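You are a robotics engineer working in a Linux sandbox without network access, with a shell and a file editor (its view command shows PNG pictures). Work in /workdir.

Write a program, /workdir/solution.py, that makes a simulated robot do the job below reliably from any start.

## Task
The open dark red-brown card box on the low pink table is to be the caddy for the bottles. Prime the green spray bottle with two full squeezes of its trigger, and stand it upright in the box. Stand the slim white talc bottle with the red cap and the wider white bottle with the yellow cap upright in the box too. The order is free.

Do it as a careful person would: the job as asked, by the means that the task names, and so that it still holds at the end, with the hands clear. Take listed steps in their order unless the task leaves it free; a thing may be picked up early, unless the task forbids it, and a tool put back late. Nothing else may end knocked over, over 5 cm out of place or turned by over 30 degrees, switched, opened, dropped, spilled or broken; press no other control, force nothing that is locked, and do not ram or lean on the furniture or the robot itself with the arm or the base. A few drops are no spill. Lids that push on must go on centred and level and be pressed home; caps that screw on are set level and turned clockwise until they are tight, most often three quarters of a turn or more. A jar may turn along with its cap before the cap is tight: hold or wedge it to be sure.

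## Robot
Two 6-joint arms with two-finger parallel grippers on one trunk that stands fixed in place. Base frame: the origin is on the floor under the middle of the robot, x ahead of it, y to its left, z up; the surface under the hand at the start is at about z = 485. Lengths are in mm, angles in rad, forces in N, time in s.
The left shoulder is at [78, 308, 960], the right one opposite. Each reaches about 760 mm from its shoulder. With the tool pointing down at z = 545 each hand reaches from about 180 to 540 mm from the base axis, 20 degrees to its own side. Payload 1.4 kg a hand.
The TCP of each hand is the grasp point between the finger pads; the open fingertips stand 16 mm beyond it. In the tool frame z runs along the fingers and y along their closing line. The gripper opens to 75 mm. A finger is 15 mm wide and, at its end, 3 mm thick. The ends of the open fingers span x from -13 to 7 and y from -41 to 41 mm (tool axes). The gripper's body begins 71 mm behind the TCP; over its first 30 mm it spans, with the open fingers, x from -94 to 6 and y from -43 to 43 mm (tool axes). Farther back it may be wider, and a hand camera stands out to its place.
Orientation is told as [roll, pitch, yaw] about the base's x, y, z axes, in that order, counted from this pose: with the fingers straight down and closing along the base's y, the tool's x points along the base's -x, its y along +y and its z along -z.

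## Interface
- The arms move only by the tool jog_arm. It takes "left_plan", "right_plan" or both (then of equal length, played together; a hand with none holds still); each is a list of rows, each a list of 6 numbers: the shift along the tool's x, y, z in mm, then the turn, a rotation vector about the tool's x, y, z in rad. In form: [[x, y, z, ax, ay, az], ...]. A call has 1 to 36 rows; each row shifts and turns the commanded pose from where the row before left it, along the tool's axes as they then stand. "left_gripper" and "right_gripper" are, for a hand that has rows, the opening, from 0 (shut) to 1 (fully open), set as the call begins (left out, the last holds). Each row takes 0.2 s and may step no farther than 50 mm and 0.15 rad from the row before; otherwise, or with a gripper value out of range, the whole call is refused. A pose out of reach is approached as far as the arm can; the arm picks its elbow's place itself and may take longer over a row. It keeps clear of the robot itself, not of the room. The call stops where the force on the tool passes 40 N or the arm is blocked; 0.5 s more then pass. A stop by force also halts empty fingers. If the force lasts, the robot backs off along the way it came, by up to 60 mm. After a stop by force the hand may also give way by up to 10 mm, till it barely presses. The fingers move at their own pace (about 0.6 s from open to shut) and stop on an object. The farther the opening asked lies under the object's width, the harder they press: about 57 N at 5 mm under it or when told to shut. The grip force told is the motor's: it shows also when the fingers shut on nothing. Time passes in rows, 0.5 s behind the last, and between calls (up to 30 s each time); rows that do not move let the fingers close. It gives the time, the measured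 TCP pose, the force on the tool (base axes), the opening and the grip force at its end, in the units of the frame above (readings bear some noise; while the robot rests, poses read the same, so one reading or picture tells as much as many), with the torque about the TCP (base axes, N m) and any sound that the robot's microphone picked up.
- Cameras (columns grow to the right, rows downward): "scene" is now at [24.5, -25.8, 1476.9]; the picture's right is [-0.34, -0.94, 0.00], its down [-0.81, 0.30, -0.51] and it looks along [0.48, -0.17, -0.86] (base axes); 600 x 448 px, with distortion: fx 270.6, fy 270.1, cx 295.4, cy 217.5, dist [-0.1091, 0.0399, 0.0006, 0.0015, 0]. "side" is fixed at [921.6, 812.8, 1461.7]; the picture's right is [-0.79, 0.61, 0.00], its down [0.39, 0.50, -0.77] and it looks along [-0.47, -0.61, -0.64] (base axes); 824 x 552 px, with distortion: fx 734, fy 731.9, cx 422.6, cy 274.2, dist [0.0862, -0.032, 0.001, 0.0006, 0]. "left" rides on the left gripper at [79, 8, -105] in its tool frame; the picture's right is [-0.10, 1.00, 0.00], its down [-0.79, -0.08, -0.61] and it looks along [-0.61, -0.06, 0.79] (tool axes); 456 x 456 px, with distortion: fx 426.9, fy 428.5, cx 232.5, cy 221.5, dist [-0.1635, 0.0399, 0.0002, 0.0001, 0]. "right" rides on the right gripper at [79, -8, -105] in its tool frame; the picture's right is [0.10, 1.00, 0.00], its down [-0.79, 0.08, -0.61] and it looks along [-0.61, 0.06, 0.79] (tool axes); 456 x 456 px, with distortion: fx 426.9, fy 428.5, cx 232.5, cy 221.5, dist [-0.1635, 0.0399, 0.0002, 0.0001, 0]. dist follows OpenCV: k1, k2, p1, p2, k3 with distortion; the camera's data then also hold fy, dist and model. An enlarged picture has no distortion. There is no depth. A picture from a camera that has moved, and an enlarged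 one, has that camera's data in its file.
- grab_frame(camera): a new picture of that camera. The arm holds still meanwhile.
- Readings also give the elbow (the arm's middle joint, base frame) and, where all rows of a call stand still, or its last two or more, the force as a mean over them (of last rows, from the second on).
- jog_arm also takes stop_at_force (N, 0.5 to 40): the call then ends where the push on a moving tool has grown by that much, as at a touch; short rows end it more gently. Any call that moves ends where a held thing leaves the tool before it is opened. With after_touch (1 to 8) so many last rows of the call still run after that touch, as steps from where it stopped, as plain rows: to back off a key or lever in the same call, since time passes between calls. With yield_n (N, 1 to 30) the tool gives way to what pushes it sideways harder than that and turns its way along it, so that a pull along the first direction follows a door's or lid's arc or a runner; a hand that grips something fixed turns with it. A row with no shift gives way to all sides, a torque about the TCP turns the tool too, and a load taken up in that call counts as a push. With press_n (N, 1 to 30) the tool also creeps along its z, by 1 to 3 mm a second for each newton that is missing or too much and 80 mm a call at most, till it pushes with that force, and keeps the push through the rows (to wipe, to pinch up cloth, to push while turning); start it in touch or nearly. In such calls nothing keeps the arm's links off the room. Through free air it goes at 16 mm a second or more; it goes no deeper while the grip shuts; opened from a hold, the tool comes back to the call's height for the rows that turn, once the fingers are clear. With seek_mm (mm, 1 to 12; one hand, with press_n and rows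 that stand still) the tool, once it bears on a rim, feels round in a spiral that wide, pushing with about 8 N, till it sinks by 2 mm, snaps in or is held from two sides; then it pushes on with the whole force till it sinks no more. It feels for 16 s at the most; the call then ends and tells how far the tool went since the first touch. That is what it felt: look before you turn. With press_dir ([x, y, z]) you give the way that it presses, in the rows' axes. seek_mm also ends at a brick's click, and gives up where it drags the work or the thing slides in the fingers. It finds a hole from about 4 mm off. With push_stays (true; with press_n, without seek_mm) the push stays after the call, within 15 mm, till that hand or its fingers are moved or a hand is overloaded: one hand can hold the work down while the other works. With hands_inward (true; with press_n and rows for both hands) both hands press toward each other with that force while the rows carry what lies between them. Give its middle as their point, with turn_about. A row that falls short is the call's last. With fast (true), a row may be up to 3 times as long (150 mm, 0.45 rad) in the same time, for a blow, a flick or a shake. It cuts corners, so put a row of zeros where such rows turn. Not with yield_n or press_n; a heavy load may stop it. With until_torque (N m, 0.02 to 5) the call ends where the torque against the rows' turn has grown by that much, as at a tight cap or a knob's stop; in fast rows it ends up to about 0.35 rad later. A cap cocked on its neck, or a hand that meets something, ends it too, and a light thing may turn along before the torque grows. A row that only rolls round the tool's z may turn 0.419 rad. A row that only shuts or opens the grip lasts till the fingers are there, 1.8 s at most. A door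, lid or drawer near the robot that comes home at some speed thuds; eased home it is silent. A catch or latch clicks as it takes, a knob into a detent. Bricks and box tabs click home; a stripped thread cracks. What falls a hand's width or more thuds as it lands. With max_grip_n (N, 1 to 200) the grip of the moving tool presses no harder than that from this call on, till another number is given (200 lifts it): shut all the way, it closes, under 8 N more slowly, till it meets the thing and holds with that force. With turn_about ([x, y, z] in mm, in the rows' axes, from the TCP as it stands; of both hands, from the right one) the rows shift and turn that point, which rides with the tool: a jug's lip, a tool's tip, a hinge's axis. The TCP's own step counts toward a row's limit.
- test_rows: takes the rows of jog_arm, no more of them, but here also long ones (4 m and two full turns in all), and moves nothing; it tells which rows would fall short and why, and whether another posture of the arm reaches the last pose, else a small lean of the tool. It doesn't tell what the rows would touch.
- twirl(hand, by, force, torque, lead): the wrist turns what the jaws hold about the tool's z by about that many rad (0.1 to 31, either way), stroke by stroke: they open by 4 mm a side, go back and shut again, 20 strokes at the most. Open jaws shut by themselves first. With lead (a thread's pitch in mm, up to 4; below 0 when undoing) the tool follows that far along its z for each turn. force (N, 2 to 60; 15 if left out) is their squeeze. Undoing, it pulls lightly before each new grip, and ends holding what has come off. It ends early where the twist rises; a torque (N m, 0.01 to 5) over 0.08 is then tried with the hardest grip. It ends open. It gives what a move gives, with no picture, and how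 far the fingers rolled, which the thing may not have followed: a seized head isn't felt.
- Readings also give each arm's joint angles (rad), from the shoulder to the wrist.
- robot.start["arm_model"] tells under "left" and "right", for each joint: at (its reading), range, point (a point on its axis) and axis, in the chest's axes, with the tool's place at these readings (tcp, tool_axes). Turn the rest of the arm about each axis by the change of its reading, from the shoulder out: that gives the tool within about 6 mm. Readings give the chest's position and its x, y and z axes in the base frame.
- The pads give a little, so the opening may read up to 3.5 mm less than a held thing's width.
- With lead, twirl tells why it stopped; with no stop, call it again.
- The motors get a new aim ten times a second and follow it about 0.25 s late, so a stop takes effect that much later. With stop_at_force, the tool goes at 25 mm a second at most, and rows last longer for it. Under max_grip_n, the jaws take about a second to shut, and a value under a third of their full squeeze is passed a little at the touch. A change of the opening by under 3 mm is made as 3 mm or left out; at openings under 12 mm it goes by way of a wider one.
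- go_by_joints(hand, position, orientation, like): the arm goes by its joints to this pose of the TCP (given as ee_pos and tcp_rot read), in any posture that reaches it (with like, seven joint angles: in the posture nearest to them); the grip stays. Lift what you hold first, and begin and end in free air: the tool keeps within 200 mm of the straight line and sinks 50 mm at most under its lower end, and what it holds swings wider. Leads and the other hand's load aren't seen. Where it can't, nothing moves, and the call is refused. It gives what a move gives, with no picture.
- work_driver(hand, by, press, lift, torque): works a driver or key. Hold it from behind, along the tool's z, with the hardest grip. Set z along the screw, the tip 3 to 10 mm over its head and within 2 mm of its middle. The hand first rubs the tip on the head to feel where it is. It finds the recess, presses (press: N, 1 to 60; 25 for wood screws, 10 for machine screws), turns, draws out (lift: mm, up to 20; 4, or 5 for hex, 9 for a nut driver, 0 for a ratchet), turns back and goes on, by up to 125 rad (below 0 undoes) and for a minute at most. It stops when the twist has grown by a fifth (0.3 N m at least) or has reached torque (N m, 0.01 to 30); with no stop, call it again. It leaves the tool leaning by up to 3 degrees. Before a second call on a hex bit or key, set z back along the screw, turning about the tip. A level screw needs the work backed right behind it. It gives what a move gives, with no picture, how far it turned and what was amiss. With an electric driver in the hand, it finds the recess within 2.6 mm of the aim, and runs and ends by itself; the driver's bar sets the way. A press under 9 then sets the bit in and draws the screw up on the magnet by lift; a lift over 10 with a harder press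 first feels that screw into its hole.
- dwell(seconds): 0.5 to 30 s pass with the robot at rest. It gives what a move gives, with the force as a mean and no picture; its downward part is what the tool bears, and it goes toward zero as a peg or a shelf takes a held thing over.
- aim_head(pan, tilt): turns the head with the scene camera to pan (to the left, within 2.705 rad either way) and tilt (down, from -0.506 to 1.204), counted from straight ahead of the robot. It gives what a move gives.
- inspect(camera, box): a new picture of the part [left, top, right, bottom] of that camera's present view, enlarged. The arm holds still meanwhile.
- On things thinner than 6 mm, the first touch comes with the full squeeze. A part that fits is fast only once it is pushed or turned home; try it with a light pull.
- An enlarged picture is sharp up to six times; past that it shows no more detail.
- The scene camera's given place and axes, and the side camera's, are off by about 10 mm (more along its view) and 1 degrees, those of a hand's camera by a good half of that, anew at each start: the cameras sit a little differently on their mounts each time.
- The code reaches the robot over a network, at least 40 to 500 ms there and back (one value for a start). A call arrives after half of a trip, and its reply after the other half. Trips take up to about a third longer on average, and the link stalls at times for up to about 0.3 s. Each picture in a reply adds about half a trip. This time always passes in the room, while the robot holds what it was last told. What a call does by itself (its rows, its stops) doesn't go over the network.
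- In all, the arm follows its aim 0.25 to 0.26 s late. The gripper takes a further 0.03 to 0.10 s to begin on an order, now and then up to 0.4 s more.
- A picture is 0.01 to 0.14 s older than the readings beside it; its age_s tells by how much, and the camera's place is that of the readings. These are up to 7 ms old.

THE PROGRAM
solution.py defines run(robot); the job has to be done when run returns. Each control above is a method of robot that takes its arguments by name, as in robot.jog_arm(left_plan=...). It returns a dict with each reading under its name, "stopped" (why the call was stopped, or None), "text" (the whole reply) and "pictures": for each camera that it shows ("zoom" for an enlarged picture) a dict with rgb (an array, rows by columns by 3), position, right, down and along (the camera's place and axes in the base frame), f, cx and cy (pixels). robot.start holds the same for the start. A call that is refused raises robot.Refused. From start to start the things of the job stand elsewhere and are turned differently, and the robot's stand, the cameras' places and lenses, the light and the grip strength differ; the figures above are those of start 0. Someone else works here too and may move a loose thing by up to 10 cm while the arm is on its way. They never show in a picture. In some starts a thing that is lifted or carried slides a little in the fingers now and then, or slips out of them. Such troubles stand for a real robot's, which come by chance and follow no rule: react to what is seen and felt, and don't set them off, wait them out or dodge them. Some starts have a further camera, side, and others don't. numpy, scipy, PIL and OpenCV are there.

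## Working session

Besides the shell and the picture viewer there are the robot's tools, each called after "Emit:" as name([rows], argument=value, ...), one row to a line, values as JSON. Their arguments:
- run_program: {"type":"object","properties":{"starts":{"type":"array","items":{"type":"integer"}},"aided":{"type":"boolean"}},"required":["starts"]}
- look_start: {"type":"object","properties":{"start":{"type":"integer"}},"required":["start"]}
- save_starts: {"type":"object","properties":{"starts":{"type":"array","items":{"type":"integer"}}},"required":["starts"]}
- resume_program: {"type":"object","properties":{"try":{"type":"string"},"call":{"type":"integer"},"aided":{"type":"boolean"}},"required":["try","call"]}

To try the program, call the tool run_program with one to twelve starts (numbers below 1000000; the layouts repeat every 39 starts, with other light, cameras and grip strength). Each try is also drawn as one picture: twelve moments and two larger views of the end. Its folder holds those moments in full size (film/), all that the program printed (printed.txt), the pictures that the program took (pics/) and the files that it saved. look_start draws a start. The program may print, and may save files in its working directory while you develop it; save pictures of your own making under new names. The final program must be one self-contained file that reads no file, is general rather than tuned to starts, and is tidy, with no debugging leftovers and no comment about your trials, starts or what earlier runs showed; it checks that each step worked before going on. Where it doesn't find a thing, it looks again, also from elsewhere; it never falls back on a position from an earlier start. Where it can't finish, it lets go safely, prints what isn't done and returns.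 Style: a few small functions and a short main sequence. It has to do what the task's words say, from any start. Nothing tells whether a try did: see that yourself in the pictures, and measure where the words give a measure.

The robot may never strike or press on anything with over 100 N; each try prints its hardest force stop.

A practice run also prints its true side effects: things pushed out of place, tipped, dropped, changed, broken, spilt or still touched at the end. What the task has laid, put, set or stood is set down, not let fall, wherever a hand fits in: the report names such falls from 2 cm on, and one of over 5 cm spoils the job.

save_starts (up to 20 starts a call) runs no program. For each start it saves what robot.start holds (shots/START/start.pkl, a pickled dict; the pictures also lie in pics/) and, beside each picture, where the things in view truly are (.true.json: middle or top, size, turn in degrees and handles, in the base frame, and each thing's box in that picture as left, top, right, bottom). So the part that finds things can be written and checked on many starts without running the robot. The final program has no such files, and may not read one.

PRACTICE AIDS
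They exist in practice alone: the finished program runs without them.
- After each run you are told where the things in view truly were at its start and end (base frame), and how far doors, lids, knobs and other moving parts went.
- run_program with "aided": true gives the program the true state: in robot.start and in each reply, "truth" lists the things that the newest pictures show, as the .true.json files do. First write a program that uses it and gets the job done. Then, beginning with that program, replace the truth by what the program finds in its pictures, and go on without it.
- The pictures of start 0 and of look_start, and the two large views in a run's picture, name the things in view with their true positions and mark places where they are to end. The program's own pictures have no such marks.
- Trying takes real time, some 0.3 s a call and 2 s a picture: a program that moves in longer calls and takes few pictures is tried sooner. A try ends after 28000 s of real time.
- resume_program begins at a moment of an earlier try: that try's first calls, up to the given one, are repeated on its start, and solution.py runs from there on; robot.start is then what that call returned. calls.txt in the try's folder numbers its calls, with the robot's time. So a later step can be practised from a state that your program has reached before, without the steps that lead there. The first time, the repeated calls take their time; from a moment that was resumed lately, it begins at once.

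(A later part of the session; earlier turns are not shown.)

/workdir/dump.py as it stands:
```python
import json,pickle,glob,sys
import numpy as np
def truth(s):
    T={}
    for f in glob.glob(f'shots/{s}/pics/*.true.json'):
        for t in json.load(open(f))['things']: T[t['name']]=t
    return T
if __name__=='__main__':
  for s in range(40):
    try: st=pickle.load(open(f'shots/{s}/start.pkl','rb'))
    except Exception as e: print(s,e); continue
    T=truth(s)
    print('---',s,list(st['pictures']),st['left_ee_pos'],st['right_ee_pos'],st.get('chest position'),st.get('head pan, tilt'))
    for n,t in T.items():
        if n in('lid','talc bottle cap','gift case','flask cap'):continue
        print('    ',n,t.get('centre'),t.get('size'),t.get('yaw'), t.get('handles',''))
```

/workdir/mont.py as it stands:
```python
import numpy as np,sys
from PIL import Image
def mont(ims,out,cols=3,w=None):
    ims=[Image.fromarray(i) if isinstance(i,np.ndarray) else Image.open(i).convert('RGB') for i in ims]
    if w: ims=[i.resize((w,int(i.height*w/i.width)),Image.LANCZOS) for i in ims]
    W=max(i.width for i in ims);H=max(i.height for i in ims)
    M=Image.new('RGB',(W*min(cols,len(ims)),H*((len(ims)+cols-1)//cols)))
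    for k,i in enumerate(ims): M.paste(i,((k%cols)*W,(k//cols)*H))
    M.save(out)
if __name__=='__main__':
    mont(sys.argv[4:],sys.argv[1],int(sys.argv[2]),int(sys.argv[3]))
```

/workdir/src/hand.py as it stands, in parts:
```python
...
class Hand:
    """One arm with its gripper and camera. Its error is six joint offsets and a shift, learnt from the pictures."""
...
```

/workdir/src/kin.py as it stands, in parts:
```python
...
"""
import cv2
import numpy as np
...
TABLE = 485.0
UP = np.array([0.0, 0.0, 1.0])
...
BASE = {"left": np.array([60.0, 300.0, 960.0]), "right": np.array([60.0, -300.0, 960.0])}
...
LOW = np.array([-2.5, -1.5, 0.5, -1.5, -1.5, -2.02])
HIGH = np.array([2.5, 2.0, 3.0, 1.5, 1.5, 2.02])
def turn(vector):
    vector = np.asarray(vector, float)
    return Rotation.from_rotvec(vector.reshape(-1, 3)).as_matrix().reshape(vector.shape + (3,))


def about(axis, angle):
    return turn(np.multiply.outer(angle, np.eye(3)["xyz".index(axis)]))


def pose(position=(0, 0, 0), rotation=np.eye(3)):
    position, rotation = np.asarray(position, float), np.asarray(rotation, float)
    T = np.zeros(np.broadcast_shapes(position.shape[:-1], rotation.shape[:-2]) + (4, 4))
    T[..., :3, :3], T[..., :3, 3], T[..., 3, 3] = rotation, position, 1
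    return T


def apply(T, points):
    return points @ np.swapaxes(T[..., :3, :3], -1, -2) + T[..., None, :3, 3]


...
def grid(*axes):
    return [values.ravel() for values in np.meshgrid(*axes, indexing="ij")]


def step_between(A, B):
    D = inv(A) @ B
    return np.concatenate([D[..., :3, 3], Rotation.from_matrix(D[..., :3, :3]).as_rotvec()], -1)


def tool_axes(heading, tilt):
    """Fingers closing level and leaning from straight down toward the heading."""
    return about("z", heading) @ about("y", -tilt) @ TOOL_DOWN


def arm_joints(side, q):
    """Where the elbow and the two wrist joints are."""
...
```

View /workdir/pics/z.png

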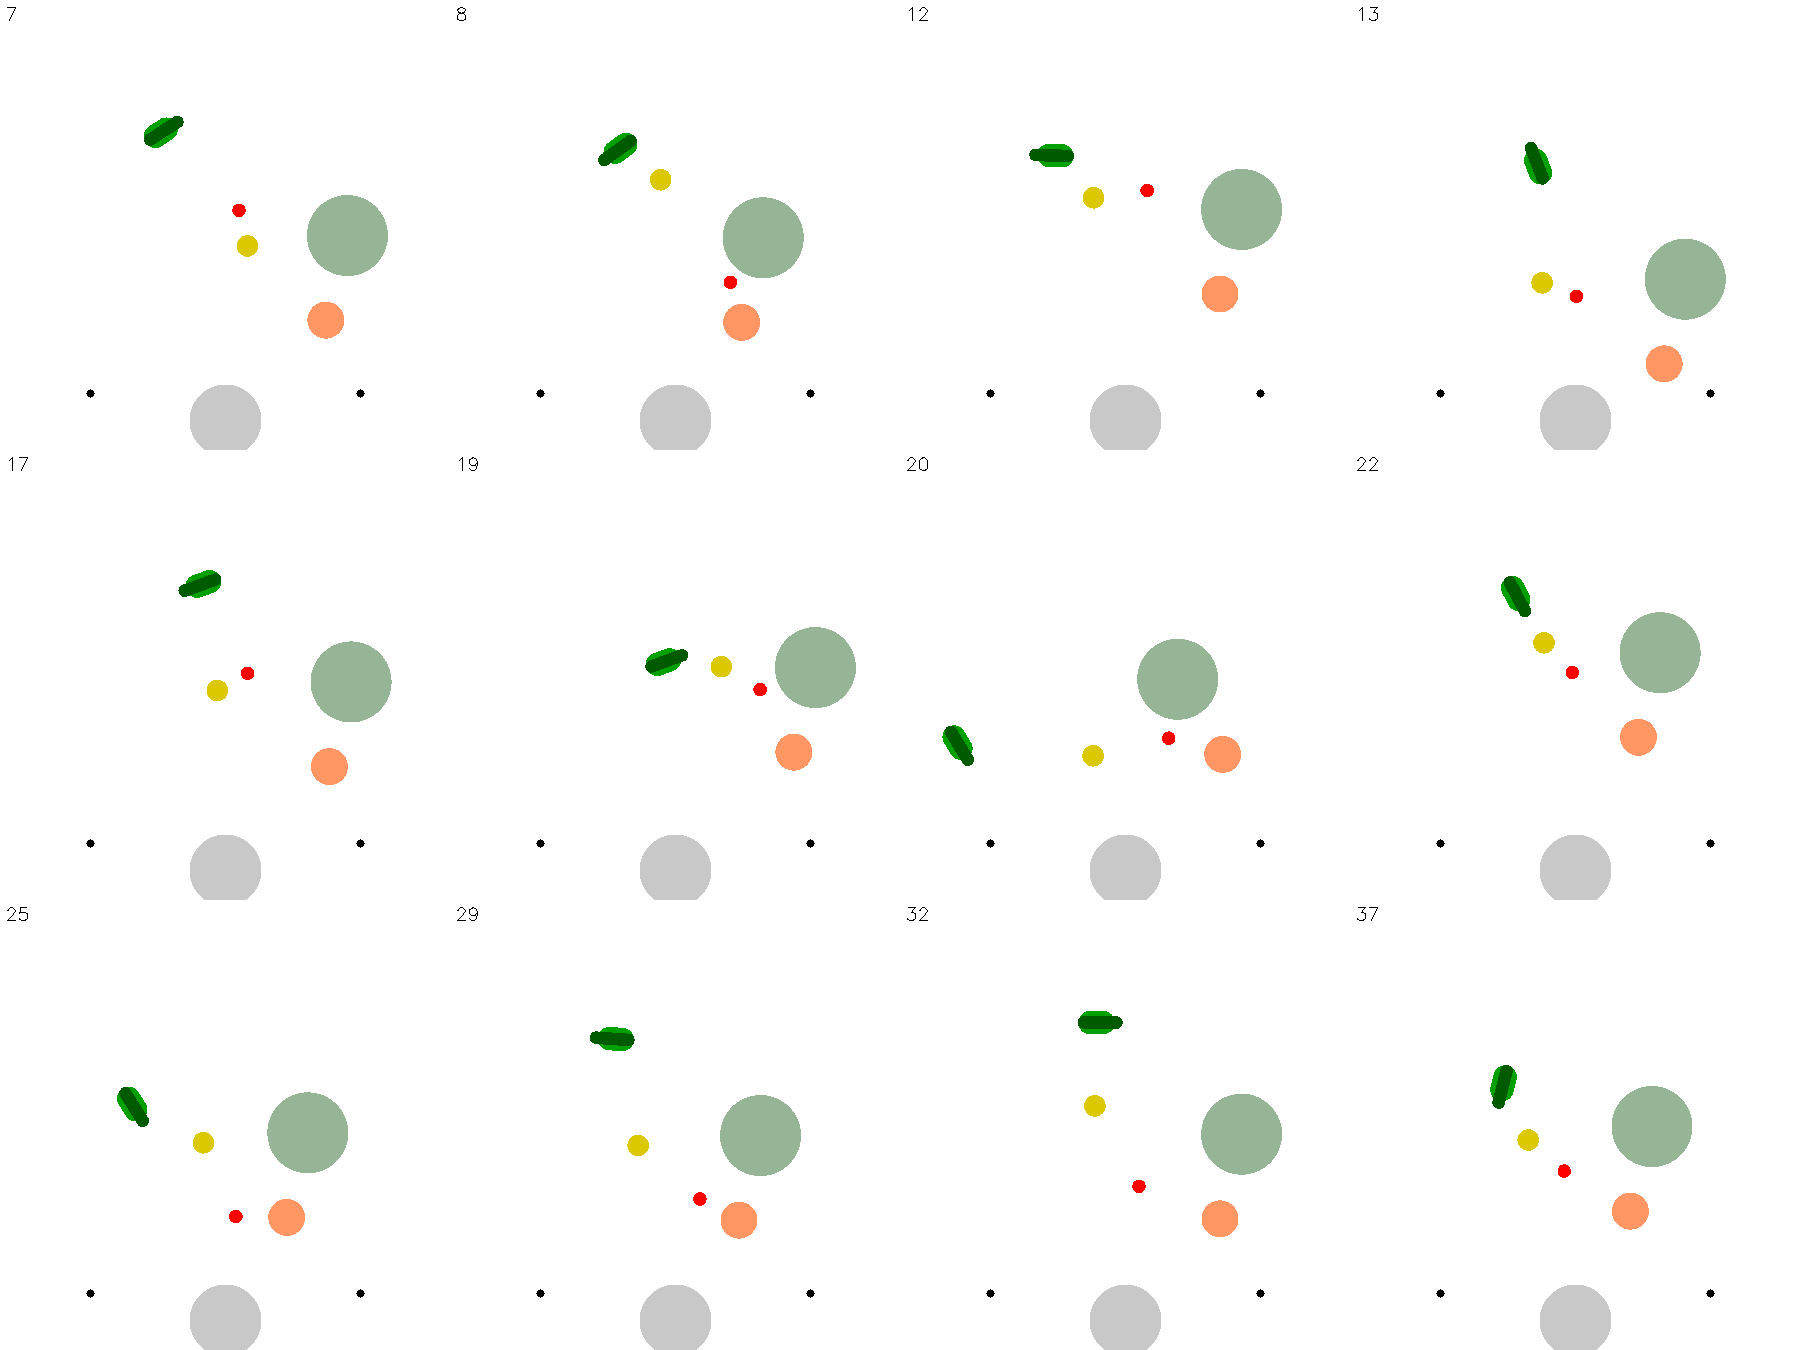

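```bash
cd /workdir && cat > src/plan.py <<'E'


# ---------------------------------------------------------------- choosing grasps, places and paths

# Upright prisms with rounded corners: middle x and z, half sizes, corner radius.
BULK = {
    "talc": [(0, 55, 0, 0, 55, 15)],
    "wide": [(0, 52, 0, 0, 52, 24), (0, 120, 0, 0, 16, 14)],
    "spray": [(0, 60, 14.5, 0, 60, 26), (-8, 170, 36, 0, 55, 14)],
    "box": [(0, 25, 74, 81.5, 25, 1)],
    "flask": [(0, 117, 0, 0, 117, 36)],
    "posy": [(0, 160, 0, 0, 42, 85), (0, 110, 0, 0, 110, 58)],
    "trunk": [(0, 860, 140, 410, 33, 10), (0, 420, 0, 0, 420, 80)],
    "other arm": [(-100, 200, 120, 0, 220, 110)],
}
# Balls (x, y, z, radius) that cover a shut finger, the rest of the hand, and each bottle below the fingers.
FINGER_BALLS = np.array([(0, 1.5, 10, 6), (-4, 1.5, -4, 8), (-2, 4, -24, 8), (-26, 3, -22, 8), (-4, 11, -48, 11),
                         (-30, 10, -46, 12), (-58, 5, -48, 11), (-45, 8, -72, 16), (-10, 8, -72, 15)])
BODY_BALLS = np.array([(x, y, -86, 17) for x in (-79, -9) for y in (-28, 0, 28)] + [
    (-44, 0, -112, 40), (-44, 0, -166, 44), (15, 0, -128, 22), (52, 0, -125, 22), (88, 0, -116, 28)], float)
BALLS = {"talc": np.array([(0, 0, z, 15) for z in (12, 40, 66, 96)], float),
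         "wide": np.array([(0, 0, z, 24) for z in (20, 50, 80)], float),
         "spray": np.array([(x, 0, z, 26) for z in (22, 66) for x in (-15, 15)] + [(0, 0, 125, 22), (-40, 0, 185, 20)], float)}
BOX_INSIDE, BOX_FLOOR, BOX_RIM = np.array([72.0, 79.5]), 4.0, 50.0
AMPLE = np.array([0.1, 0.1, 0.15, 0.06, 0.1, 0.1])
STAND_OFF = 100
TOO_DEAR = 60

Grasp = namedtuple("Grasp", "pose hold width opening cost")
Step = namedtuple("Step", "action name hand grasp place")


def distance_to(name, T, points):
    local = apply(inv(T), points)
    gaps = []
    for x, z, *half, radius in BULK[name]:
        off = np.abs(local - [x, 0, z]) - half
        gaps.append(np.maximum(norm(np.maximum(off[..., :2], 0), axis=-1) - radius, off[..., 2]))
    return np.min(gaps, 0)


def penalty(margin, ample):
    """1 for an ample margin, growing steeply as it shrinks."""
    return (ample / np.maximum(margin, ample / 100)) ** 2


def grasps(height, width, opening, tilts, headings=(0,), skew=0, x=0, short=0, cost=0):
    """Ways to put the pads on a point of a thing; a skewed grasp turns the thing into line as it shuts."""
    def tool(heading, tilt):
        return pose([x, 0, height], tool_axes(np.radians(heading), np.radians(tilt))) @ pose([5, 0, -short])

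    return [Grasp(tool(heading + skew, tilt), inv(tool(heading, tilt)), width, opening, cost + (tilt / 50 - 0.35) ** 2)
            for heading in headings for tilt in tilts]


TILTS = range(-60, 81, 10)
GRASPS = {
    "talc": grasps(86, 30, 58, TILTS) + grasps(99, 30, 58, TILTS[8:], short=3, cost=3),
    "wide": grasps(79, 48, 75, TILTS) + grasps(126, 28, 58, TILTS[8:], short=3, cost=3),
    "spray": [grasp for skew in (0, -18, 18, -36, 36)
              for grasp in grasps(210, 22, 75, TILTS[8 * bool(skew):], (0, 180), skew, short=-abs(skew) / 4, cost=abs(skew) / 5)],
}
PINCHES = (grasps(160, 62, 75, (78, 90), (90, -90), x=-14.5, short=7)
           + grasps(163, 62, 75, (-50, -60, -72, -85), (90, -90), x=-14.5, short=7))
SPINS = {name: pose(rotation=about("z", np.radians(np.arange(0, 360, step))))
         for name, step in (("talc", 10), ("wide", 10), ("spray", 360))}


class Layout:
    """The things on the table. It puts a cost on poses of the hands among them: the less room, the dearer."""

    def __init__(self, hands, things, spots):
        self.hands, self.things, self.spots = hands, things, np.array(spots)
        self.fence = ConvexHull([(0, 0), (100, 150), (100, -300), *spots]).equations

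    def clearance(self, hand, q, opening, ignore=None, carried=()):
        """The least gap between the arm and the things, the robot itself or the unknown room round the table."""
        finger = FINGER_BALLS + [0, opening / 2, 0, 0]
        balls = np.array([*finger, *finger * [1, -1, 1, 1], *BODY_BALLS, *carried])
        elbow, wrist, _ = arm_joints(hand.side, q)
        forearm = wrist[:, None] + np.array([[0], [0.25], [0.5]]) * (elbow - wrist)[:, None]
        points = np.concatenate([apply(hand.tool(q), balls[:, :3]), forearm], 1)
        other = next(other for other in self.hands if other is not hand)
        solids = {**self.things, "trunk": np.eye(4), "other arm": pose(other.rest[:3, 3])}
        inside = 125 - (points[..., :2] @ self.fence[:, :2].T + self.fence[:, 2]).max(-1)
        gaps = [points[..., 2] - TABLE, np.maximum(inside, points[..., 2] - TABLE - 320)]
        gaps += [distance_to(name, T, points) for name, T in solids.items() if name != ignore]
        return (np.min(gaps, 0) - np.r_[balls[:, 3], 42, 38, 38]).min(-1)

    def cost(self, hand, stages, ignore=None, carried=()):
        """The cost of the worst of some stages, each an array of poses with the fingers' opening there."""
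        joints = [hand.joints(poses) for poses, _ in stages]
        cost = np.max([penalty(np.minimum(q - LOW, HIGH - q), AMPLE).max(-1) for q in joints], 0)
        able = cost < TOO_DEAR
        room = [self.clearance(hand, q[able], opening, ignore, carried) for q, (_, opening) in zip(joints, stages)]
        cost[able] += penalty(np.min(room, 0), 18)
        return cost + 0.15 * (joints[0][..., 4:] ** 2).sum(-1)

    def grasp_cost(self, hand, name, grasp, poses):
        """The cost of coming to these poses along the fingers, and of rising from them with the bottle."""
        stages = [(poses @ pose([0, 0, -back]), grasp.opening) for back in (0, STAND_OFF / 2, STAND_OFF)]
        return self.cost(hand, stages + [(pose(70 * UP) @ poses, grasp.width)], name)

    def grasp_costs(self, name, places, choice, holding):
        """By place, hand, grasp and the thing's spin about its axis."""
        spun = places[:, None] @ SPINS[name]
        return np.array([[self.grasp_cost(hand, name, grasp, spun @ (inv(grasp.hold) if holding else grasp.pose))
                          + (0 if holding else grasp.cost) for grasp in choice] for hand in self.hands]).transpose(2, 0, 1, 3)

    def gaps(self, name, places, ignore):
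        """The least gap between a bottle at each of the places and the other things."""
        points = apply(places, BALLS[name][:, :3])
        gaps = [distance_to(other, T, points) - BALLS[name][:, 3] for other, T in self.things.items() if other not in ignore]
        return np.min(gaps, (0, 2), initial=500) if gaps else np.full(len(places), 500)

    def slots(self, name, last):
        """Places in the box and their costs; all but the last bottle keep near the walls."""
        radius = BALLS[name][0, 3]
        x, y, yaw = grid(*np.outer(BOX_INSIDE - radius - 14, np.linspace(-1, 1, 9 if name == "spray" else 5)),
                         np.radians(np.arange(0, 360, 22.5 if name == "spray" else 360)))
        places = pose(np.c_[x, y, BOX_FLOOR + 0 * x], about("z", yaw))
        walls = (BOX_INSIDE - np.abs(apply(places, BALLS[name][:2, :3])[..., :2])).min(1) - radius
        places = self.things["box"] @ places
        cost = penalty(walls.min(1), 18) + penalty(self.gaps(name, places, [name, "box"]), 18)
        cost += 0 if last else walls.sum(1) / 12
        return places[cost < 12], cost[cost < 12]

    def stations(self, name):
        """Free places on the table, between where things stood, at which a bottle can be taken anew."""
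        fence = ConvexHull(self.spots, qhull_options="QJ").equations
        x, y, yaw = grid(*(np.arange(low, high, 35) for low, high in zip(self.spots.min(0), self.spots.max(0))),
                         np.radians(np.arange(0, 360, 30 if name == "spray" else 360)))
        places = pose(np.c_[x, y, TABLE + 0 * x], about("z", yaw))
        places = places[((np.c_[x, y] @ fence[:, :2].T + fence[:, 2]).max(1) < -5) & (x > 290)]
        cost = penalty(self.gaps(name, places, [name]), 35)
        return places[cost < 4], cost[cost < 4]

    def step(self, action, name, choice, costs, place=None):
        hand, index, spin = np.unravel_index(np.argmin(costs), costs.shape)
        grasp = choice[index]._replace(pose=SPINS[name][spin] @ choice[index].pose)
        return Step(action, name, self.hands[hand], grasp, place)

    def ways_in(self, name, last, to_prime):
        """The cheapest ways to get a bottle to some different slots: cost, slot and first step."""
        T, choice = self.things[name][None], GRASPS[name]
        slots, slot_cost = self.slots(name, last)
        take = self.grasp_costs(name, T, choice, False)[0]
        put = self.grasp_costs(name, slots, choice, True).min(-1) + slot_cost[:, None, None]
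        pinch = self.grasp_costs(name, T, PINCHES, False)[0] if to_prime else np.zeros(1)
        direct = total = (take.min(-1) + put).min((1, 2)) + pinch.min()
        if direct.min(initial=np.inf) > 14:
            stations, cost = self.stations(name)
            pinch_there = self.grasp_costs(name, stations, PINCHES, False).min((1, 2, 3)) if to_prime else 0 * cost
            leave = self.grasp_costs(name, stations, choice, True).min(-1)
            retake = self.grasp_costs(name, stations, choice, False).min(-1)
            cost = cost + (take.min(-1) + leave).min((1, 2)) + np.minimum(pinch_there, pinch.min() + 1) + 4
            relay = cost + (retake + put[:, None]).min((2, 3))
            total = np.minimum(direct, relay.min(1, initial=np.inf))
        ways = []
        for slot in np.argsort(total):
            if total[slot] < TOO_DEAR and all(norm(slots[slot, :2, 3] - way[1][:2, 3]) > 45 for way in ways):
                via = np.argmin(relay[slot]) if total[slot] < direct[slot] else None
                if to_prime and (via is None or pinch.min() + 1 < pinch_there[via]):
                    step = self.step("prime", name, PINCHES, pinch)
                elif via is None:
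                    step = self.step("stow", name, choice, take + put[slot, ..., None], inv(self.things["box"]) @ slots[slot])
                else:
                    step = self.step("shift", name, choice, take + leave[via, ..., None], stations[via])
                ways.append((total[slot], slots[slot], step))
        return ways[:1 if last else 4]

    def plan(self, names, to_prime, bound=np.inf):
        """The cost of a good order and arrangement for the bottles that are left, and its first step."""
        best = (min(bound, 2 * TOO_DEAR * len(names)), None)
        for name in names:
            others = [other for other in names if other != name]
            for cost, slot, step in self.ways_in(name, not others, to_prime and name == "spray"):
                if cost + 3 * len(others) < best[0]:
                    after = Layout(self.hands, {**self.things, name: slot}, self.spots)
                    cost += after.plan(others, to_prime, best[0] - cost)[0]
                    best = (cost, step) if cost < best[0] - 1e-6 else best
                if best[1] and best[0] < 12 * len(names):
                    return best
        return best
E
sed -i 's/^import cv2/from collections import namedtuple\n\nimport cv2/' src/kin.py
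cat > t_plan.py <<'E'
import sys,time
exec(''.join(open(f'src/{n}.py').read() for n in('kin','cam','vis','hand','plan')))
import pickle
from dump import truth
np.set_printoptions(suppress=True,linewidth=200,precision=1)
NAMES={'talc':'talc bottle','wide':'micellar water bottle','box':'keepsake box','spray':'water spray bottle','flask':'vacuum flask','posy':'white silk posy'}
def tpose(T,n):
    if NAMES[n] not in T: return tpose(T,'posy')@pose([-99,167,0])
    t=T[NAMES[n]];P=pose([*t['centre'][:2],TABLE],turn(UP*np.radians(t['yaw'])))
    return P@pose([8.3,0,0]) if n=='spray' else P
class R: start=pickle.load(open('shots/0/start.pkl','rb'))
hands=[Hand(R,s) for s in BASE]
def desc(h,T):
    return '%s t%.0f h%.0f z%.0f'%(h.side[0],np.degrees(np.arctan2(-T[2,0],-T[2,2])),np.degrees((np.arctan2(-T[0,1],T[1,1])-np.arctan2(*(T[:3,3]-BASE[h.side])[1::-1])+np.pi)%(2*np.pi)-np.pi),T[2,3]-TABLE)
def simulate(things,o):
    spots=[tuple(t[:2,3]) for t in things.values()]
    todo=['wide','talc','spray'];primed=False;t0=time.time()
    for it in range(8):
        if not todo: break
        P=Layout(hands,things,spots)
        c,st=P.plan(todo,not primed)
        if st is None: o+=' FAIL';break
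        sk=abs(np.degrees(step_between(st.grasp.pose,inv(st.grasp.hold))[3:])).max()>5 and st.name=='spray'
        o+=' |%.0f %s %s %s%s'%(c,st.action,st.name[0],desc(st.hand,things[st.name]@st.grasp.pose),' SKEW' if sk else '')
        if st.action=='prime': primed=True
        elif st.action=='shift': things[st.name]=st.place
        else: things[st.name]=things['box']@st.place;todo.remove(st.name)
    print(o,'%.0fs'%(time.time()-t0),flush=True)
if __name__=='__main__':
  for s in eval(sys.argv[1]):
    T=truth(s);simulate({n:tpose(T,n) for n in NAMES},'%2d'%s)
E
export OMP_NUM_THREADS=1 OPENBLAS_NUM_THREADS=1; timeout 550 python t_plan.py "range(0,39,2)" > /tmp/a & timeout 550 python t_plan.py "range(1,39,2)" >/tmp/b; wait; sort -n /tmp/a /tmp/b
```

```text
 0 |16 stow w r t-0 h-34 z79 |11 stow t r t20 h12 z84 |6 prime s r t78 h38 z157 |3 stow s r t20 h-52 z208 8s
 1 |26 stow w l t40 h-57 z76 |20 stow t r t40 h41 z83 |14 prime s r t-50 h-122 z171 |8 stow s l t50 h70 z203 SKEW 6s
 2 |22 stow w r t30 h27 z76 |16 stow t l t50 h-38 z82 |9 shift s l t-10 h-42 z211 |4 prime s r t78 h43 z157 |2 stow s r t20 h-50 z208 26s
 3 |20 stow w r t10 h33 z78 |15 stow t l t50 h-37 z82 |9 shift s l t10 h43 z209 |4 prime s r t78 h40 z157 |3 stow s r t20 h-52 z208 28s
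 4 |19 stow w l t-0 h-46 z79 |14 stow t l t50 h-44 z82 |6 prime s l t-50 h-124 z171 |4 stow s l t-10 h-37 z211 6s
 5 |23 stow w r t20 h43 z77 |17 stow t r t30 h-42 z84 |11 shift s l t20 h52 z208 |6 prime s l t-50 h110 z171 |3 stow s r t30 h-65 z208 20s
 6 |20 stow w r t20 h-25 z77 |15 stow t r t20 h-86 z84 |5 prime s r t-50 h108 z171 |2 stow s r t40 h18 z207 6s
 7 |28 stow w r t30 h-20 z76 |22 stow t r t40 h-15 z83 |17 prime s l t78 h50 z157 |14 shift s l t40 h-6 z200 SKEW |2 stow s r t20 h-37 z208 21s
 8 |35 stow w r t50 h-29 z75 |28 stow t l t60 h-22 z96 |18 prime s r t78 h-3 z157 |15 shift s l t30 h0 z200 SKEW |3 stow s r t60 h-37 z206 33s
 9 |21 stow w r t-0 h-55 z79 |15 stow t r t-10 h31 z87 |9 shift s r t20 h13 z208 |4 prime s r t-50 h-104 z171 |2 stow s r t30 h-14 z208 21s
10 |132 stow t l t50 h30 z82 |126 stow w l t40 h9 z76 FAIL 167s
11 |24 stow w l t40 h-28 z76 |18 stow t l t60 h-16 z82 |11 shift s r t30 h42 z208 |6 prime s l t78 h-48 z157 |3 stow s r t50 h-34 z206 25s
12 |32 stow w r t40 h-21 z76 |26 stow t r t50 h-26 z82 |18 shift s l t40 h67 z200 SKEW |5 prime s l t78 h-45 z157 |3 stow s r t30 h-31 z208 45s
13 |25 stow w r t30 h-9 z76 |19 stow t l t50 h-70 z82 |10 shift s l t30 h45 z208 |5 prime s r t78 h50 z157 |3 stow s r t50 h-42 z206 25s
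14 |22 stow w r t40 h-15 z76 |16 stow t r t40 h-67 z83 |10 shift s r t20 h-5 z208 |5 prime s r t-50 h88 z171 |3 stow s r t20 h-1 z208 15s
15 |21 stow w l t20 h5 z77 |15 stow t r t30 h-49 z84 |10 shift s r t20 h-18 z208 |6 prime s l t78 h-41 z157 |3 stow s l t30 h51 z208 21s
16 |22 stow w r t30 h71 z76 |16 stow t l t60 h-23 z82 |9 shift s r t10 h-59 z209 |4 prime s r t-50 h-107 z171 |2 stow s r t20 h-17 z208 20s
17 |33 stow w r t50 h-75 z75 |24 stow t r t40 h-19 z83 |19 prime s r t78 h-13 z157 |16 shift s l t40 h-10 z200 SKEW |3 stow s r t50 h-34 z206 57s
18 |24 stow w l t40 h-56 z76 |17 stow t r t40 h22 z83 |11 shift s l t-10 h-43 z211 |6 prime s l t-50 h-92 z171 |4 stow s l t50 h-2 z206 22s
19 |30 stow w r t30 h-7 z76 |24 stow t r t40 h-77 z98 |10 shift s r t20 h71 z208 |6 prime s r t-50 h114 z171 |3 stow s r t40 h24 z207 39s
20 |27 stow w l t20 h-40 z77 |21 stow t l t60 h-27 z82 |12 prime s l t-50 h-76 z171 |10 stow s l t30 h49 z200 SKEW 8s
21 |22 stow w r t10 h-26 z78 |16 stow t r t20 h-31 z84 |10 prime s l t-50 h-123 z171 |6 stow s r t40 h56 z203 SKEW 6s
22 |34 stow w r t50 h-25 z124 |23 stow t l t50 h1 z82 |17 shift s l t40 h45 z207 |10 prime s l t78 h37 z157 |7 stow s l t70 h-52 z205 19s
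23 |21 stow w r t-0 h-0 z79 |15 stow t r t20 h-6 z84 |10 shift s l t-0 h-20 z210 |6 prime s r t78 h43 z157 |4 stow s r t-0 h-47 z210 19s
24 |21 stow w r t30 h-42 z76 |15 stow t r t30 h15 z84 |10 shift s l t20 h-12 z208 |5 prime s l t78 h-46 z157 |3 stow s r t30 h-34 z208 23s
25 |24 stow w l t50 h-17 z75 |18 stow t l t60 h-42 z82 |11 shift s l t20 h45 z208 |6 prime s l t-50 h102 z171 |3 stow s r t50 h-71 z206 20s
26 |24 stow w l t50 h-28 z75 |18 stow t l t50 h-27 z82 |11 shift s l t20 h76 z208 |6 prime s l t78 h-52 z157 |4 stow s l t60 h38 z206 18s
27 |23 stow w r t50 h34 z75 |17 stow t l t40 h-34 z83 |11 shift s r t40 h50 z207 |5 prime s l t78 h-49 z157 |3 stow s r t50 h-34 z206 23s
28 |27 stow w l t40 h-15 z76 |21 stow t l t60 h-36 z82 |13 prime s l t78 h61 z157 |11 stow s l t60 h7 z201 SKEW 4s
29 |131 stow w l t20 h-1 z77 |125 stow t l t40 h-47 z83 FAIL 148s
30 |22 stow w r t20 h-15 z77 |16 stow t r t40 h80 z83 |10 shift s l t20 h-14 z208 |5 prime s r t-50 h-104 z171 |2 stow s r t40 h-14 z207 16s
```

```bash
cd /workdir && cat > t_map.py <<'E'
exec(open('t_plan.py').read().split("if __name__")[0])
from mont import mont
def topdown(P,extra=(),title='',dots=()):
    im=np.full((450,450,3),255,np.uint8);k=.45
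    px=lambda p:(int(225-p[1]*k),int(420-p[0]*k))
    X,Y=np.meshgrid((420-np.arange(450))/k,(225-np.arange(450))/k,indexing='ij')
    for n,T in sorted({**P.things,'trunk':np.eye(4)}.items()):
        for z in (500,560,660,860):
            d=distance_to(n,T,np.c_[X.ravel(),Y.ravel(),np.full(X.size,z)]).reshape(X.shape)
            im[d<0]={'talc':(255,0,0),'wide':(220,200,0),'spray':(0,160,0) if z<600 else (0,90,0),'box':(200,150,150),'flask':(255,150,100),'posy':(150,180,150),'trunk':(200,200,200)}[n]
    for b in BASE.values(): cv2.circle(im,px(b),4,(0,0,0),-1)
    for d in dots: cv2.circle(im,px(d),1,(0,0,0),-1)
    for T in extra:
        for p,r in zip(apply(T,BODY_BALLS[:,:3]),BODY_BALLS[:,3]): cv2.circle(im,px(p),int(r*k),(0,0,255),1)
    cv2.putText(im,title,(5,20),0,.6,(0,0,0),1)
    return im
if __name__=='__main__':
  ims=[]
  for s in map(int,sys.argv[1:]):
    T=truth(s);th={n:tpose(T,n) for n in NAMES};sp=[tuple(t[:2,3]) for t in th.values()]
    del th['talc'],th['wide']
    P=Layout(hands,th,sp);n='spray'
    print(s,'take',P.grasp_costs(n,th[n][None],GRASPS[n],False).min((0,2,3)),'pinch',P.grasp_costs(n,th[n][None],PINCHES,False).min((0,2,3)))
    st,c=P.stations(n);print(len(st))
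    ims.append(topdown(P,title=str(s),dots=st[:,:2,3]))
  mont(ims,'pics/z.png',4)
E
OMP_NUM_THREADS=1 python t_map.py 10 29 31 32 34 37 7 17
```

```text
10 take [10000.2 10000.2] pinch [    1.9 10001.5]
205
29 take [10000.3    33.7] pinch [10001.5 10001.6]
86
31 take [10000.3     8.9] pinch [10001.5 10001.6]
492
32 take [10000.2 10000.2] pinch [    1.7 10001.5]
557
34 take [10000.2     5.2] pinch [10001.5     2. ]
516
37 take [0.1 5.2] pinch [10002.1 10001.6]
353
7 take [    7.9 10000.4] pinch [    1.8 10001.5]
224
17 take [    8.9 10000.3] pinch [1.8 1.7]
445
```

View /workdir/pics/z.png

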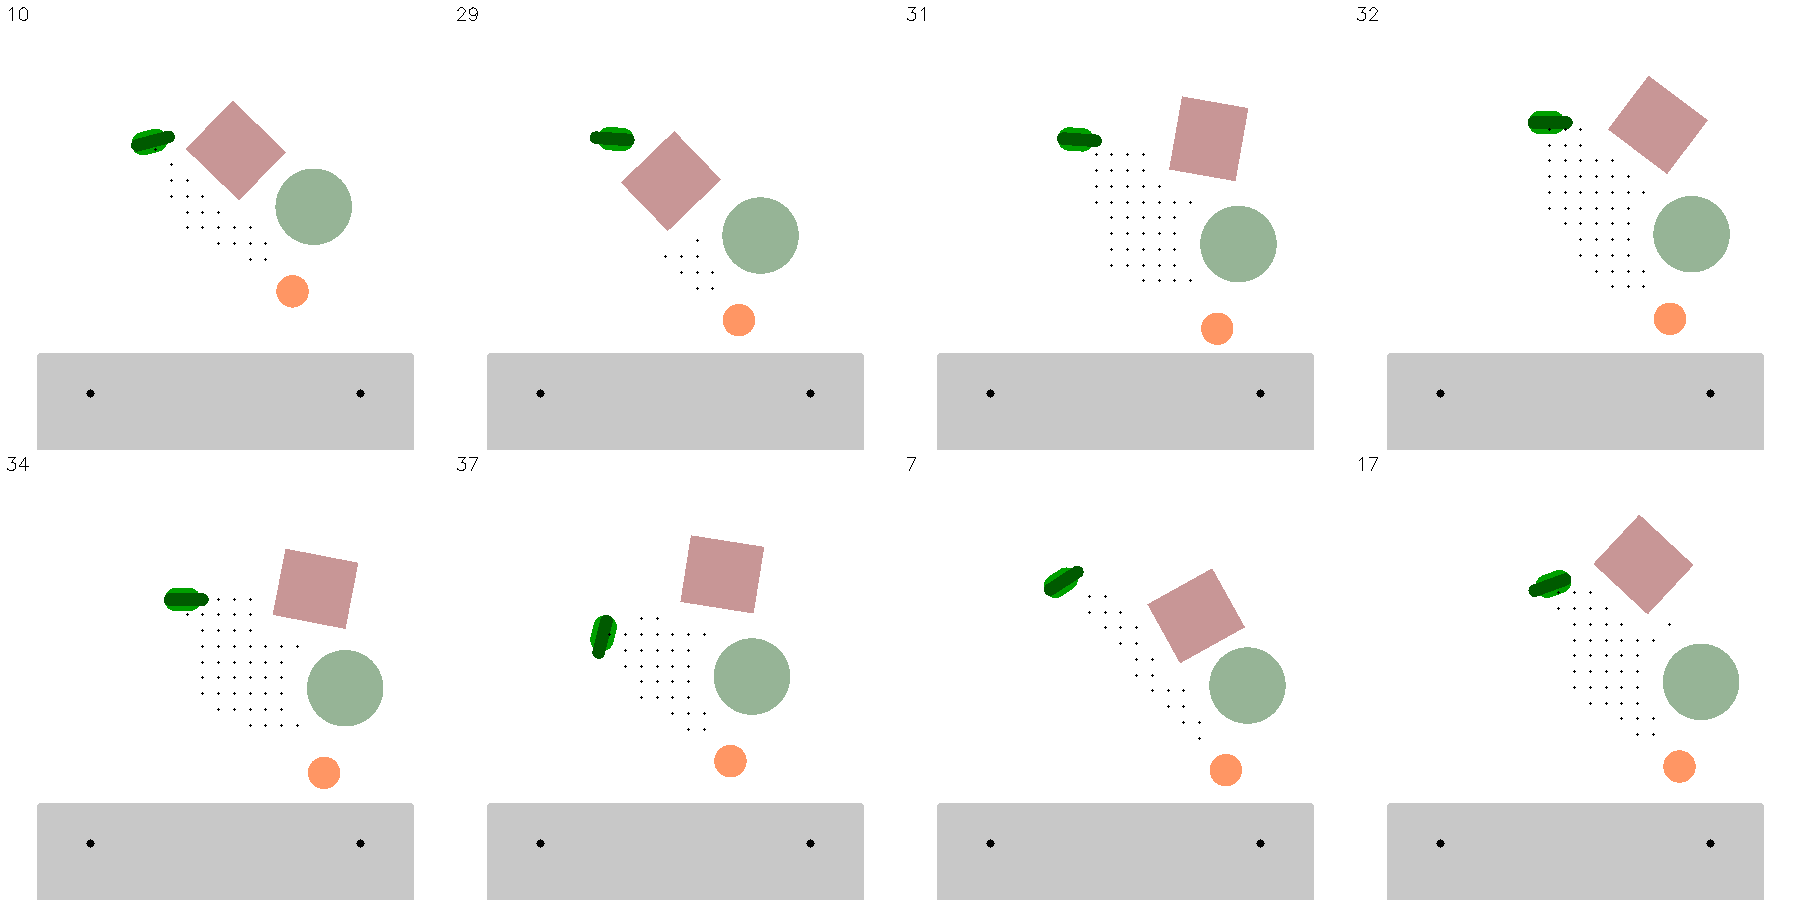

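```bash
cd /workdir && python - <<'E'
s=open('src/plan.py').read()
a=s.index('def grasps(');b=s.index('SPINS =')
s=s[:a]+'''def grasps(height, width, opening, tilts, headings=(0,), x=0, short=0, cost=0):
    """Ways to put the pads on a point of a thing, with the tool's pose told in the thing's frame."""
    return [Grasp(pose([x, 0, height], tool_axes(*np.radians([heading, tilt]))) @ pose([5, 0, -short]),
                  width, opening, cost + (abs(tilt - 18) / 60) ** 2) for heading in headings for tilt in tilts]


TILTS, LOW_TILTS, SIDE_TILTS = (-60, -45, -30, -15, 0, 15, 30, 40, 50, 60, 70), (30, 40, 50, 60, 70, 80), (-75, -55, 78, 90)
GRASPS = {
    "talc": grasps(86, 30, 58, TILTS) + grasps(99, 30, 58, LOW_TILTS, short=3, cost=2),
    "wide": grasps(79, 48, 75, TILTS) + grasps(126, 28, 58, LOW_TILTS, short=3, cost=2),
    "spray": grasps(210, 22, 75, TILTS, (0, 180)) + grasps(150, 28, 50, SIDE_TILTS, (90, -90), short=5, cost=2),
}
PINCHES = grasps(161, 62, 75, SIDE_TILTS, (90, -90), x=-14.5, short=7)
'''+s[b:]
s=s.replace('"pose hold width opening cost"','"pose width opening cost"')
a=s.index('    def grasp_costs');b=s.index('    def gaps')
s=s[:a]+'''    def grasp_costs(self, name, places, choice):
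        """By place, hand, grasp and the thing's spin about its axis."""
        spun = places[:, None] @ SPINS[name]
        return np.array([[self.grasp_cost(hand, name, grasp, spun @ grasp.pose) + grasp.cost for grasp in choice]
                         for hand in self.hands]).transpose(2, 0, 1, 3)

'''+s[b:]
s=s.replace(', False)[0]',')[0]').replace(', True).min','). min').replace('). min',').min').replace('PINCHES, False)','PINCHES)')
s=s.replace('''            retake = self.grasp_costs(name, stations, choice, False).min(-1)
''','').replace('(retake + put','(leave + put')
s=s.replace('''        joints = [hand.joints(poses) for poses, _ in stages]
        cost = np.max([penalty(np.minimum(q - LOW, HIGH - q), AMPLE).max(-1) for q in joints], 0)
        able = cost < TOO_DEAR
        room = [self.clearance(hand, q[able], opening, ignore, carried) for q, (_, opening) in zip(joints, stages)]
        cost[able] += penalty(np.min(room, 0), 18)
        return cost + 0.15 * (joints[0][..., 4:] ** 2).sum(-1)
''','''        joints = [hand.joints(poses) for poses, _ in stages]
        strain = np.max([penalty(np.minimum(q - LOW, HIGH - q), AMPLE).max(-1) for q in joints], 0)
        crowding = np.zeros_like(strain)
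        for q, (_, opening) in zip(joints, stages):
            able = strain + crowding < TOO_DEAR
            crowding[able] = np.maximum(crowding[able], penalty(self.clearance(hand, q[able], opening, ignore, carried), 18))
        return strain + crowding + 0.15 * (joints[0][..., 4:] ** 2).sum(-1)
''')
s=s.replace('''    local = apply(inv(T), points)
    gaps = []
    for x, z, *half, radius in BULK[name]:
        off = np.abs(local - [x, 0, z]) - half
        gaps.append(np.maximum(norm(np.maximum(off[..., :2], 0), axis=-1) - radius, off[..., 2]))
    return np.min(gaps, 0)''','''    x, y, z = np.tensordot(T[:3, :3].T, points - T[:3, 3], (1, -1))
    return np.min([np.maximum(np.hypot(np.maximum(abs(x - mid_x) - half_x, 0), np.maximum(abs(y) - half_y, 0)) - radius,
                              abs(z - mid_z) - half_z) for mid_x, mid_z, half_x, half_y, half_z, radius in BULK[name]], 0)''')
s=s.replace('np.arange(low, high, 35)','np.arange(low, high, 45)').replace('> 14:','> 18:').replace('12 * len(names)','14 * len(names)')
open('src/plan.py','w').write(s)
s=open('t_plan.py').read()
s=s.replace("abs(np.degrees(step_between(st.grasp.pose,inv(st.grasp.hold))[3:])).max()>5 and st.name=='spray'","st.grasp.opening==50").replace('SKEW','NECK')
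open('t_plan.py','w').write(s)
E
export OMP_NUM_THREADS=1 OPENBLAS_NUM_THREADS=1; timeout 550 python t_plan.py "range(0,39,2)" > /tmp/a & timeout 550 python t_plan.py "range(1,39,2)" >/tmp/b; wait; sort -n /tmp/a /tmp/b | sed 's/stow //g; s/ z[0-9]*//g'
```

```text
 0 |16 w r t-0 h-34 |10 t r t15 h12 |5 prime s r t78 h38 |3 s r t15 h-52 2s
 1 |23 w l t40 h-57 |17 t r t40 h41 |11 shift s r t15 h-33 |6 prime s r t-55 h114 |4 s r t50 h25 3s
 2 |22 w r t30 h27 |16 t l t50 h-38 |10 shift s r t50 h64 |4 prime s r t78 h42 |2 s r t30 h-48 3s
 3 |20 w r t15 h-38 |14 t r t15 h-22 |8 shift s l t15 h43 |4 prime s r t78 h44 |3 s r t30 h-48 3s
 4 |19 w l t-0 h-46 |14 t l t40 h-34 |6 prime s l t-55 h-124 |4 s l t-15 h-37 2s
 5 |23 w r t30 h-27 |17 t r t30 h-42 |11 shift s l t15 h52 |5 prime s l t-55 h109 |3 s r t30 h-65 3s
 6 |22 w r t30 h-35 |16 t r t30 h-86 |5 prime s r t-55 h108 |2 s r t40 h18 2s
 7 |25 w r t30 h-20 |19 t r t40 h-15 |14 prime s l t78 h50 |12 s l t78 h48 NECK 2s
 8 |34 w r t50 h-29 |27 t l t60 h-21 |16 prime s r t78 h-3 |15 s r t78 h-2 NECK 2s
 9 |22 w r t-0 h-55 |16 t l t40 h-26 |10 shift s r t15 h13 |5 prime s r t-55 h-104 |2 s r t30 h-15 3s
10 |25 w l t40 h9 |19 t l t40 h20 |13 prime s l t78 h30 |11 s l t78 h28 NECK 2s
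11 |24 w l t40 h-28 |18 t l t60 h-16 |11 shift s r t30 h42 |5 prime s l t78 h-46 |3 s r t50 h-32 3s
12 |134 t r t50 h-26 |126 w r t40 h-0 FAIL 26s
13 |26 w r t30 h-9 |19 t l t50 h-70 |10 shift s l t30 h45 |5 prime s r t78 h51 |3 s r t50 h-41 3s
14 |23 w r t40 h-15 |17 t r t40 h-67 |11 shift s r t30 h-5 |6 prime s r t-55 h112 |3 s r t30 h23 3s
15 |21 w l t30 h-5 |15 t r t30 h-49 |10 shift s r t15 h-18 |5 prime s l t78 h-42 |3 s l t30 h50 3s
16 |22 w r t30 h71 |16 t l t60 h-23 |8 shift s r t15 h-59 |4 prime s r t-55 h-109 |2 s r t15 h-19 3s
17 |36 w r t40 h-55 |30 t r t60 h-69 |13 prime s r t78 h-13 |11 s r t78 h-11 NECK 4s
18 |25 w l t40 h-56 |17 t r t40 h22 |12 shift s l t-15 h-43 |6 prime s r t-55 h-113 |4 s l t50 h57 3s
19 |31 w r t30 h-7 |25 t r t40 h-77 |10 shift s r t15 h71 |5 prime s r t78 h-61 |3 s r t40 h29 3s
20 |25 w l t15 h-40 |20 t l t60 h-27 |9 shift s l t-0 h13 |4 prime s l t-55 h-109 |2 s l t30 h-19 3s
21 |24 w r t15 h-16 |18 t r t30 h-81 |11 shift s l t-0 h-33 |5 prime s r t-55 h113 |2 s r t30 h23 3s
22 |37 w r t60 h-25 |22 t l t50 h1 |16 shift s l t30 h45 |10 prime s r t-55 h114 |8 s r t40 h25 5s
23 |19 w r t15 h-10 |14 t r t15 h-6 |8 shift s l t-0 h-20 |4 prime s r t78 h41 |2 s r t15 h-49 4s
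24 |21 w r t30 h-42 |15 t r t30 h15 |10 shift s l t15 h-12 |5 prime s l t78 h-45 |3 s r t30 h-36 3s
25 |24 w l t50 h-17 |18 t l t60 h-42 |10 shift s l t15 h45 |6 prime s l t78 h-52 |3 s r t50 h-37 3s
26 |24 w l t50 h-28 |18 t l t50 h-27 |11 shift s l t15 h76 |6 prime s l t78 h-51 |4 s l t60 h38 3s
27 |23 w r t50 h34 |17 t l t40 h-34 |10 shift s r t40 h50 |5 prime s l t78 h-48 |3 s r t50 h-34 3s
28 |27 w l t40 h-15 |22 t l t60 h-36 |14 prime s l t78 h61 |12 s l t78 h62 NECK 2s
29 |131 w l t30 h-1 |125 t l t40 h-47 FAIL 27s
30 |23 w r t30 h-25 |17 t r t15 h19 |10 shift s l t15 h-14 |5 prime s r t-55 h113 |2 s r t30 h22 3s
31 |137 w r t30 h-9 |131 shift t l t40 h-55 |126 t r t40 h-8 FAIL 22s
32 |34 w r t30 h18 |28 shift t l t15 h-18 |23 t r t60 h-9 |16 shift s l t78 h22 NECK |5 prime s l t78 h36 |4 s r t40 h61 4s
33 |24 w r t-0 h-4 |18 t r t-0 h19 |9 shift s r t15 h69 |5 prime s r t-55 h-100 |2 s r t15 h-10 3s
34 |132 t r t30 h-80 |126 w r t30 h0 FAIL 27s
35 |21 w r t15 h-45 |15 t r t30 h-76 |10 shift s r t40 h-24 |4 prime s l t78 h-40 |3 s r t30 h-18 3s
36 |28 w l t30 h-15 |22 t l t60 h-71 |14 shift s r t15 h44 |8 prime s r t-55 h88 |5 s l t40 h81 3s
37 |42 t r t40 h-89 |27 w r t40 h-15 |15 shift s l t15 h3 |10 prime s r t78 h-43 |7 s r t50 h49 8s
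38 |16 w r t30 h-61 |10 t r t30 h-31 |5 prime s r t78 h41 |3 s r t50 h-49 2s
```

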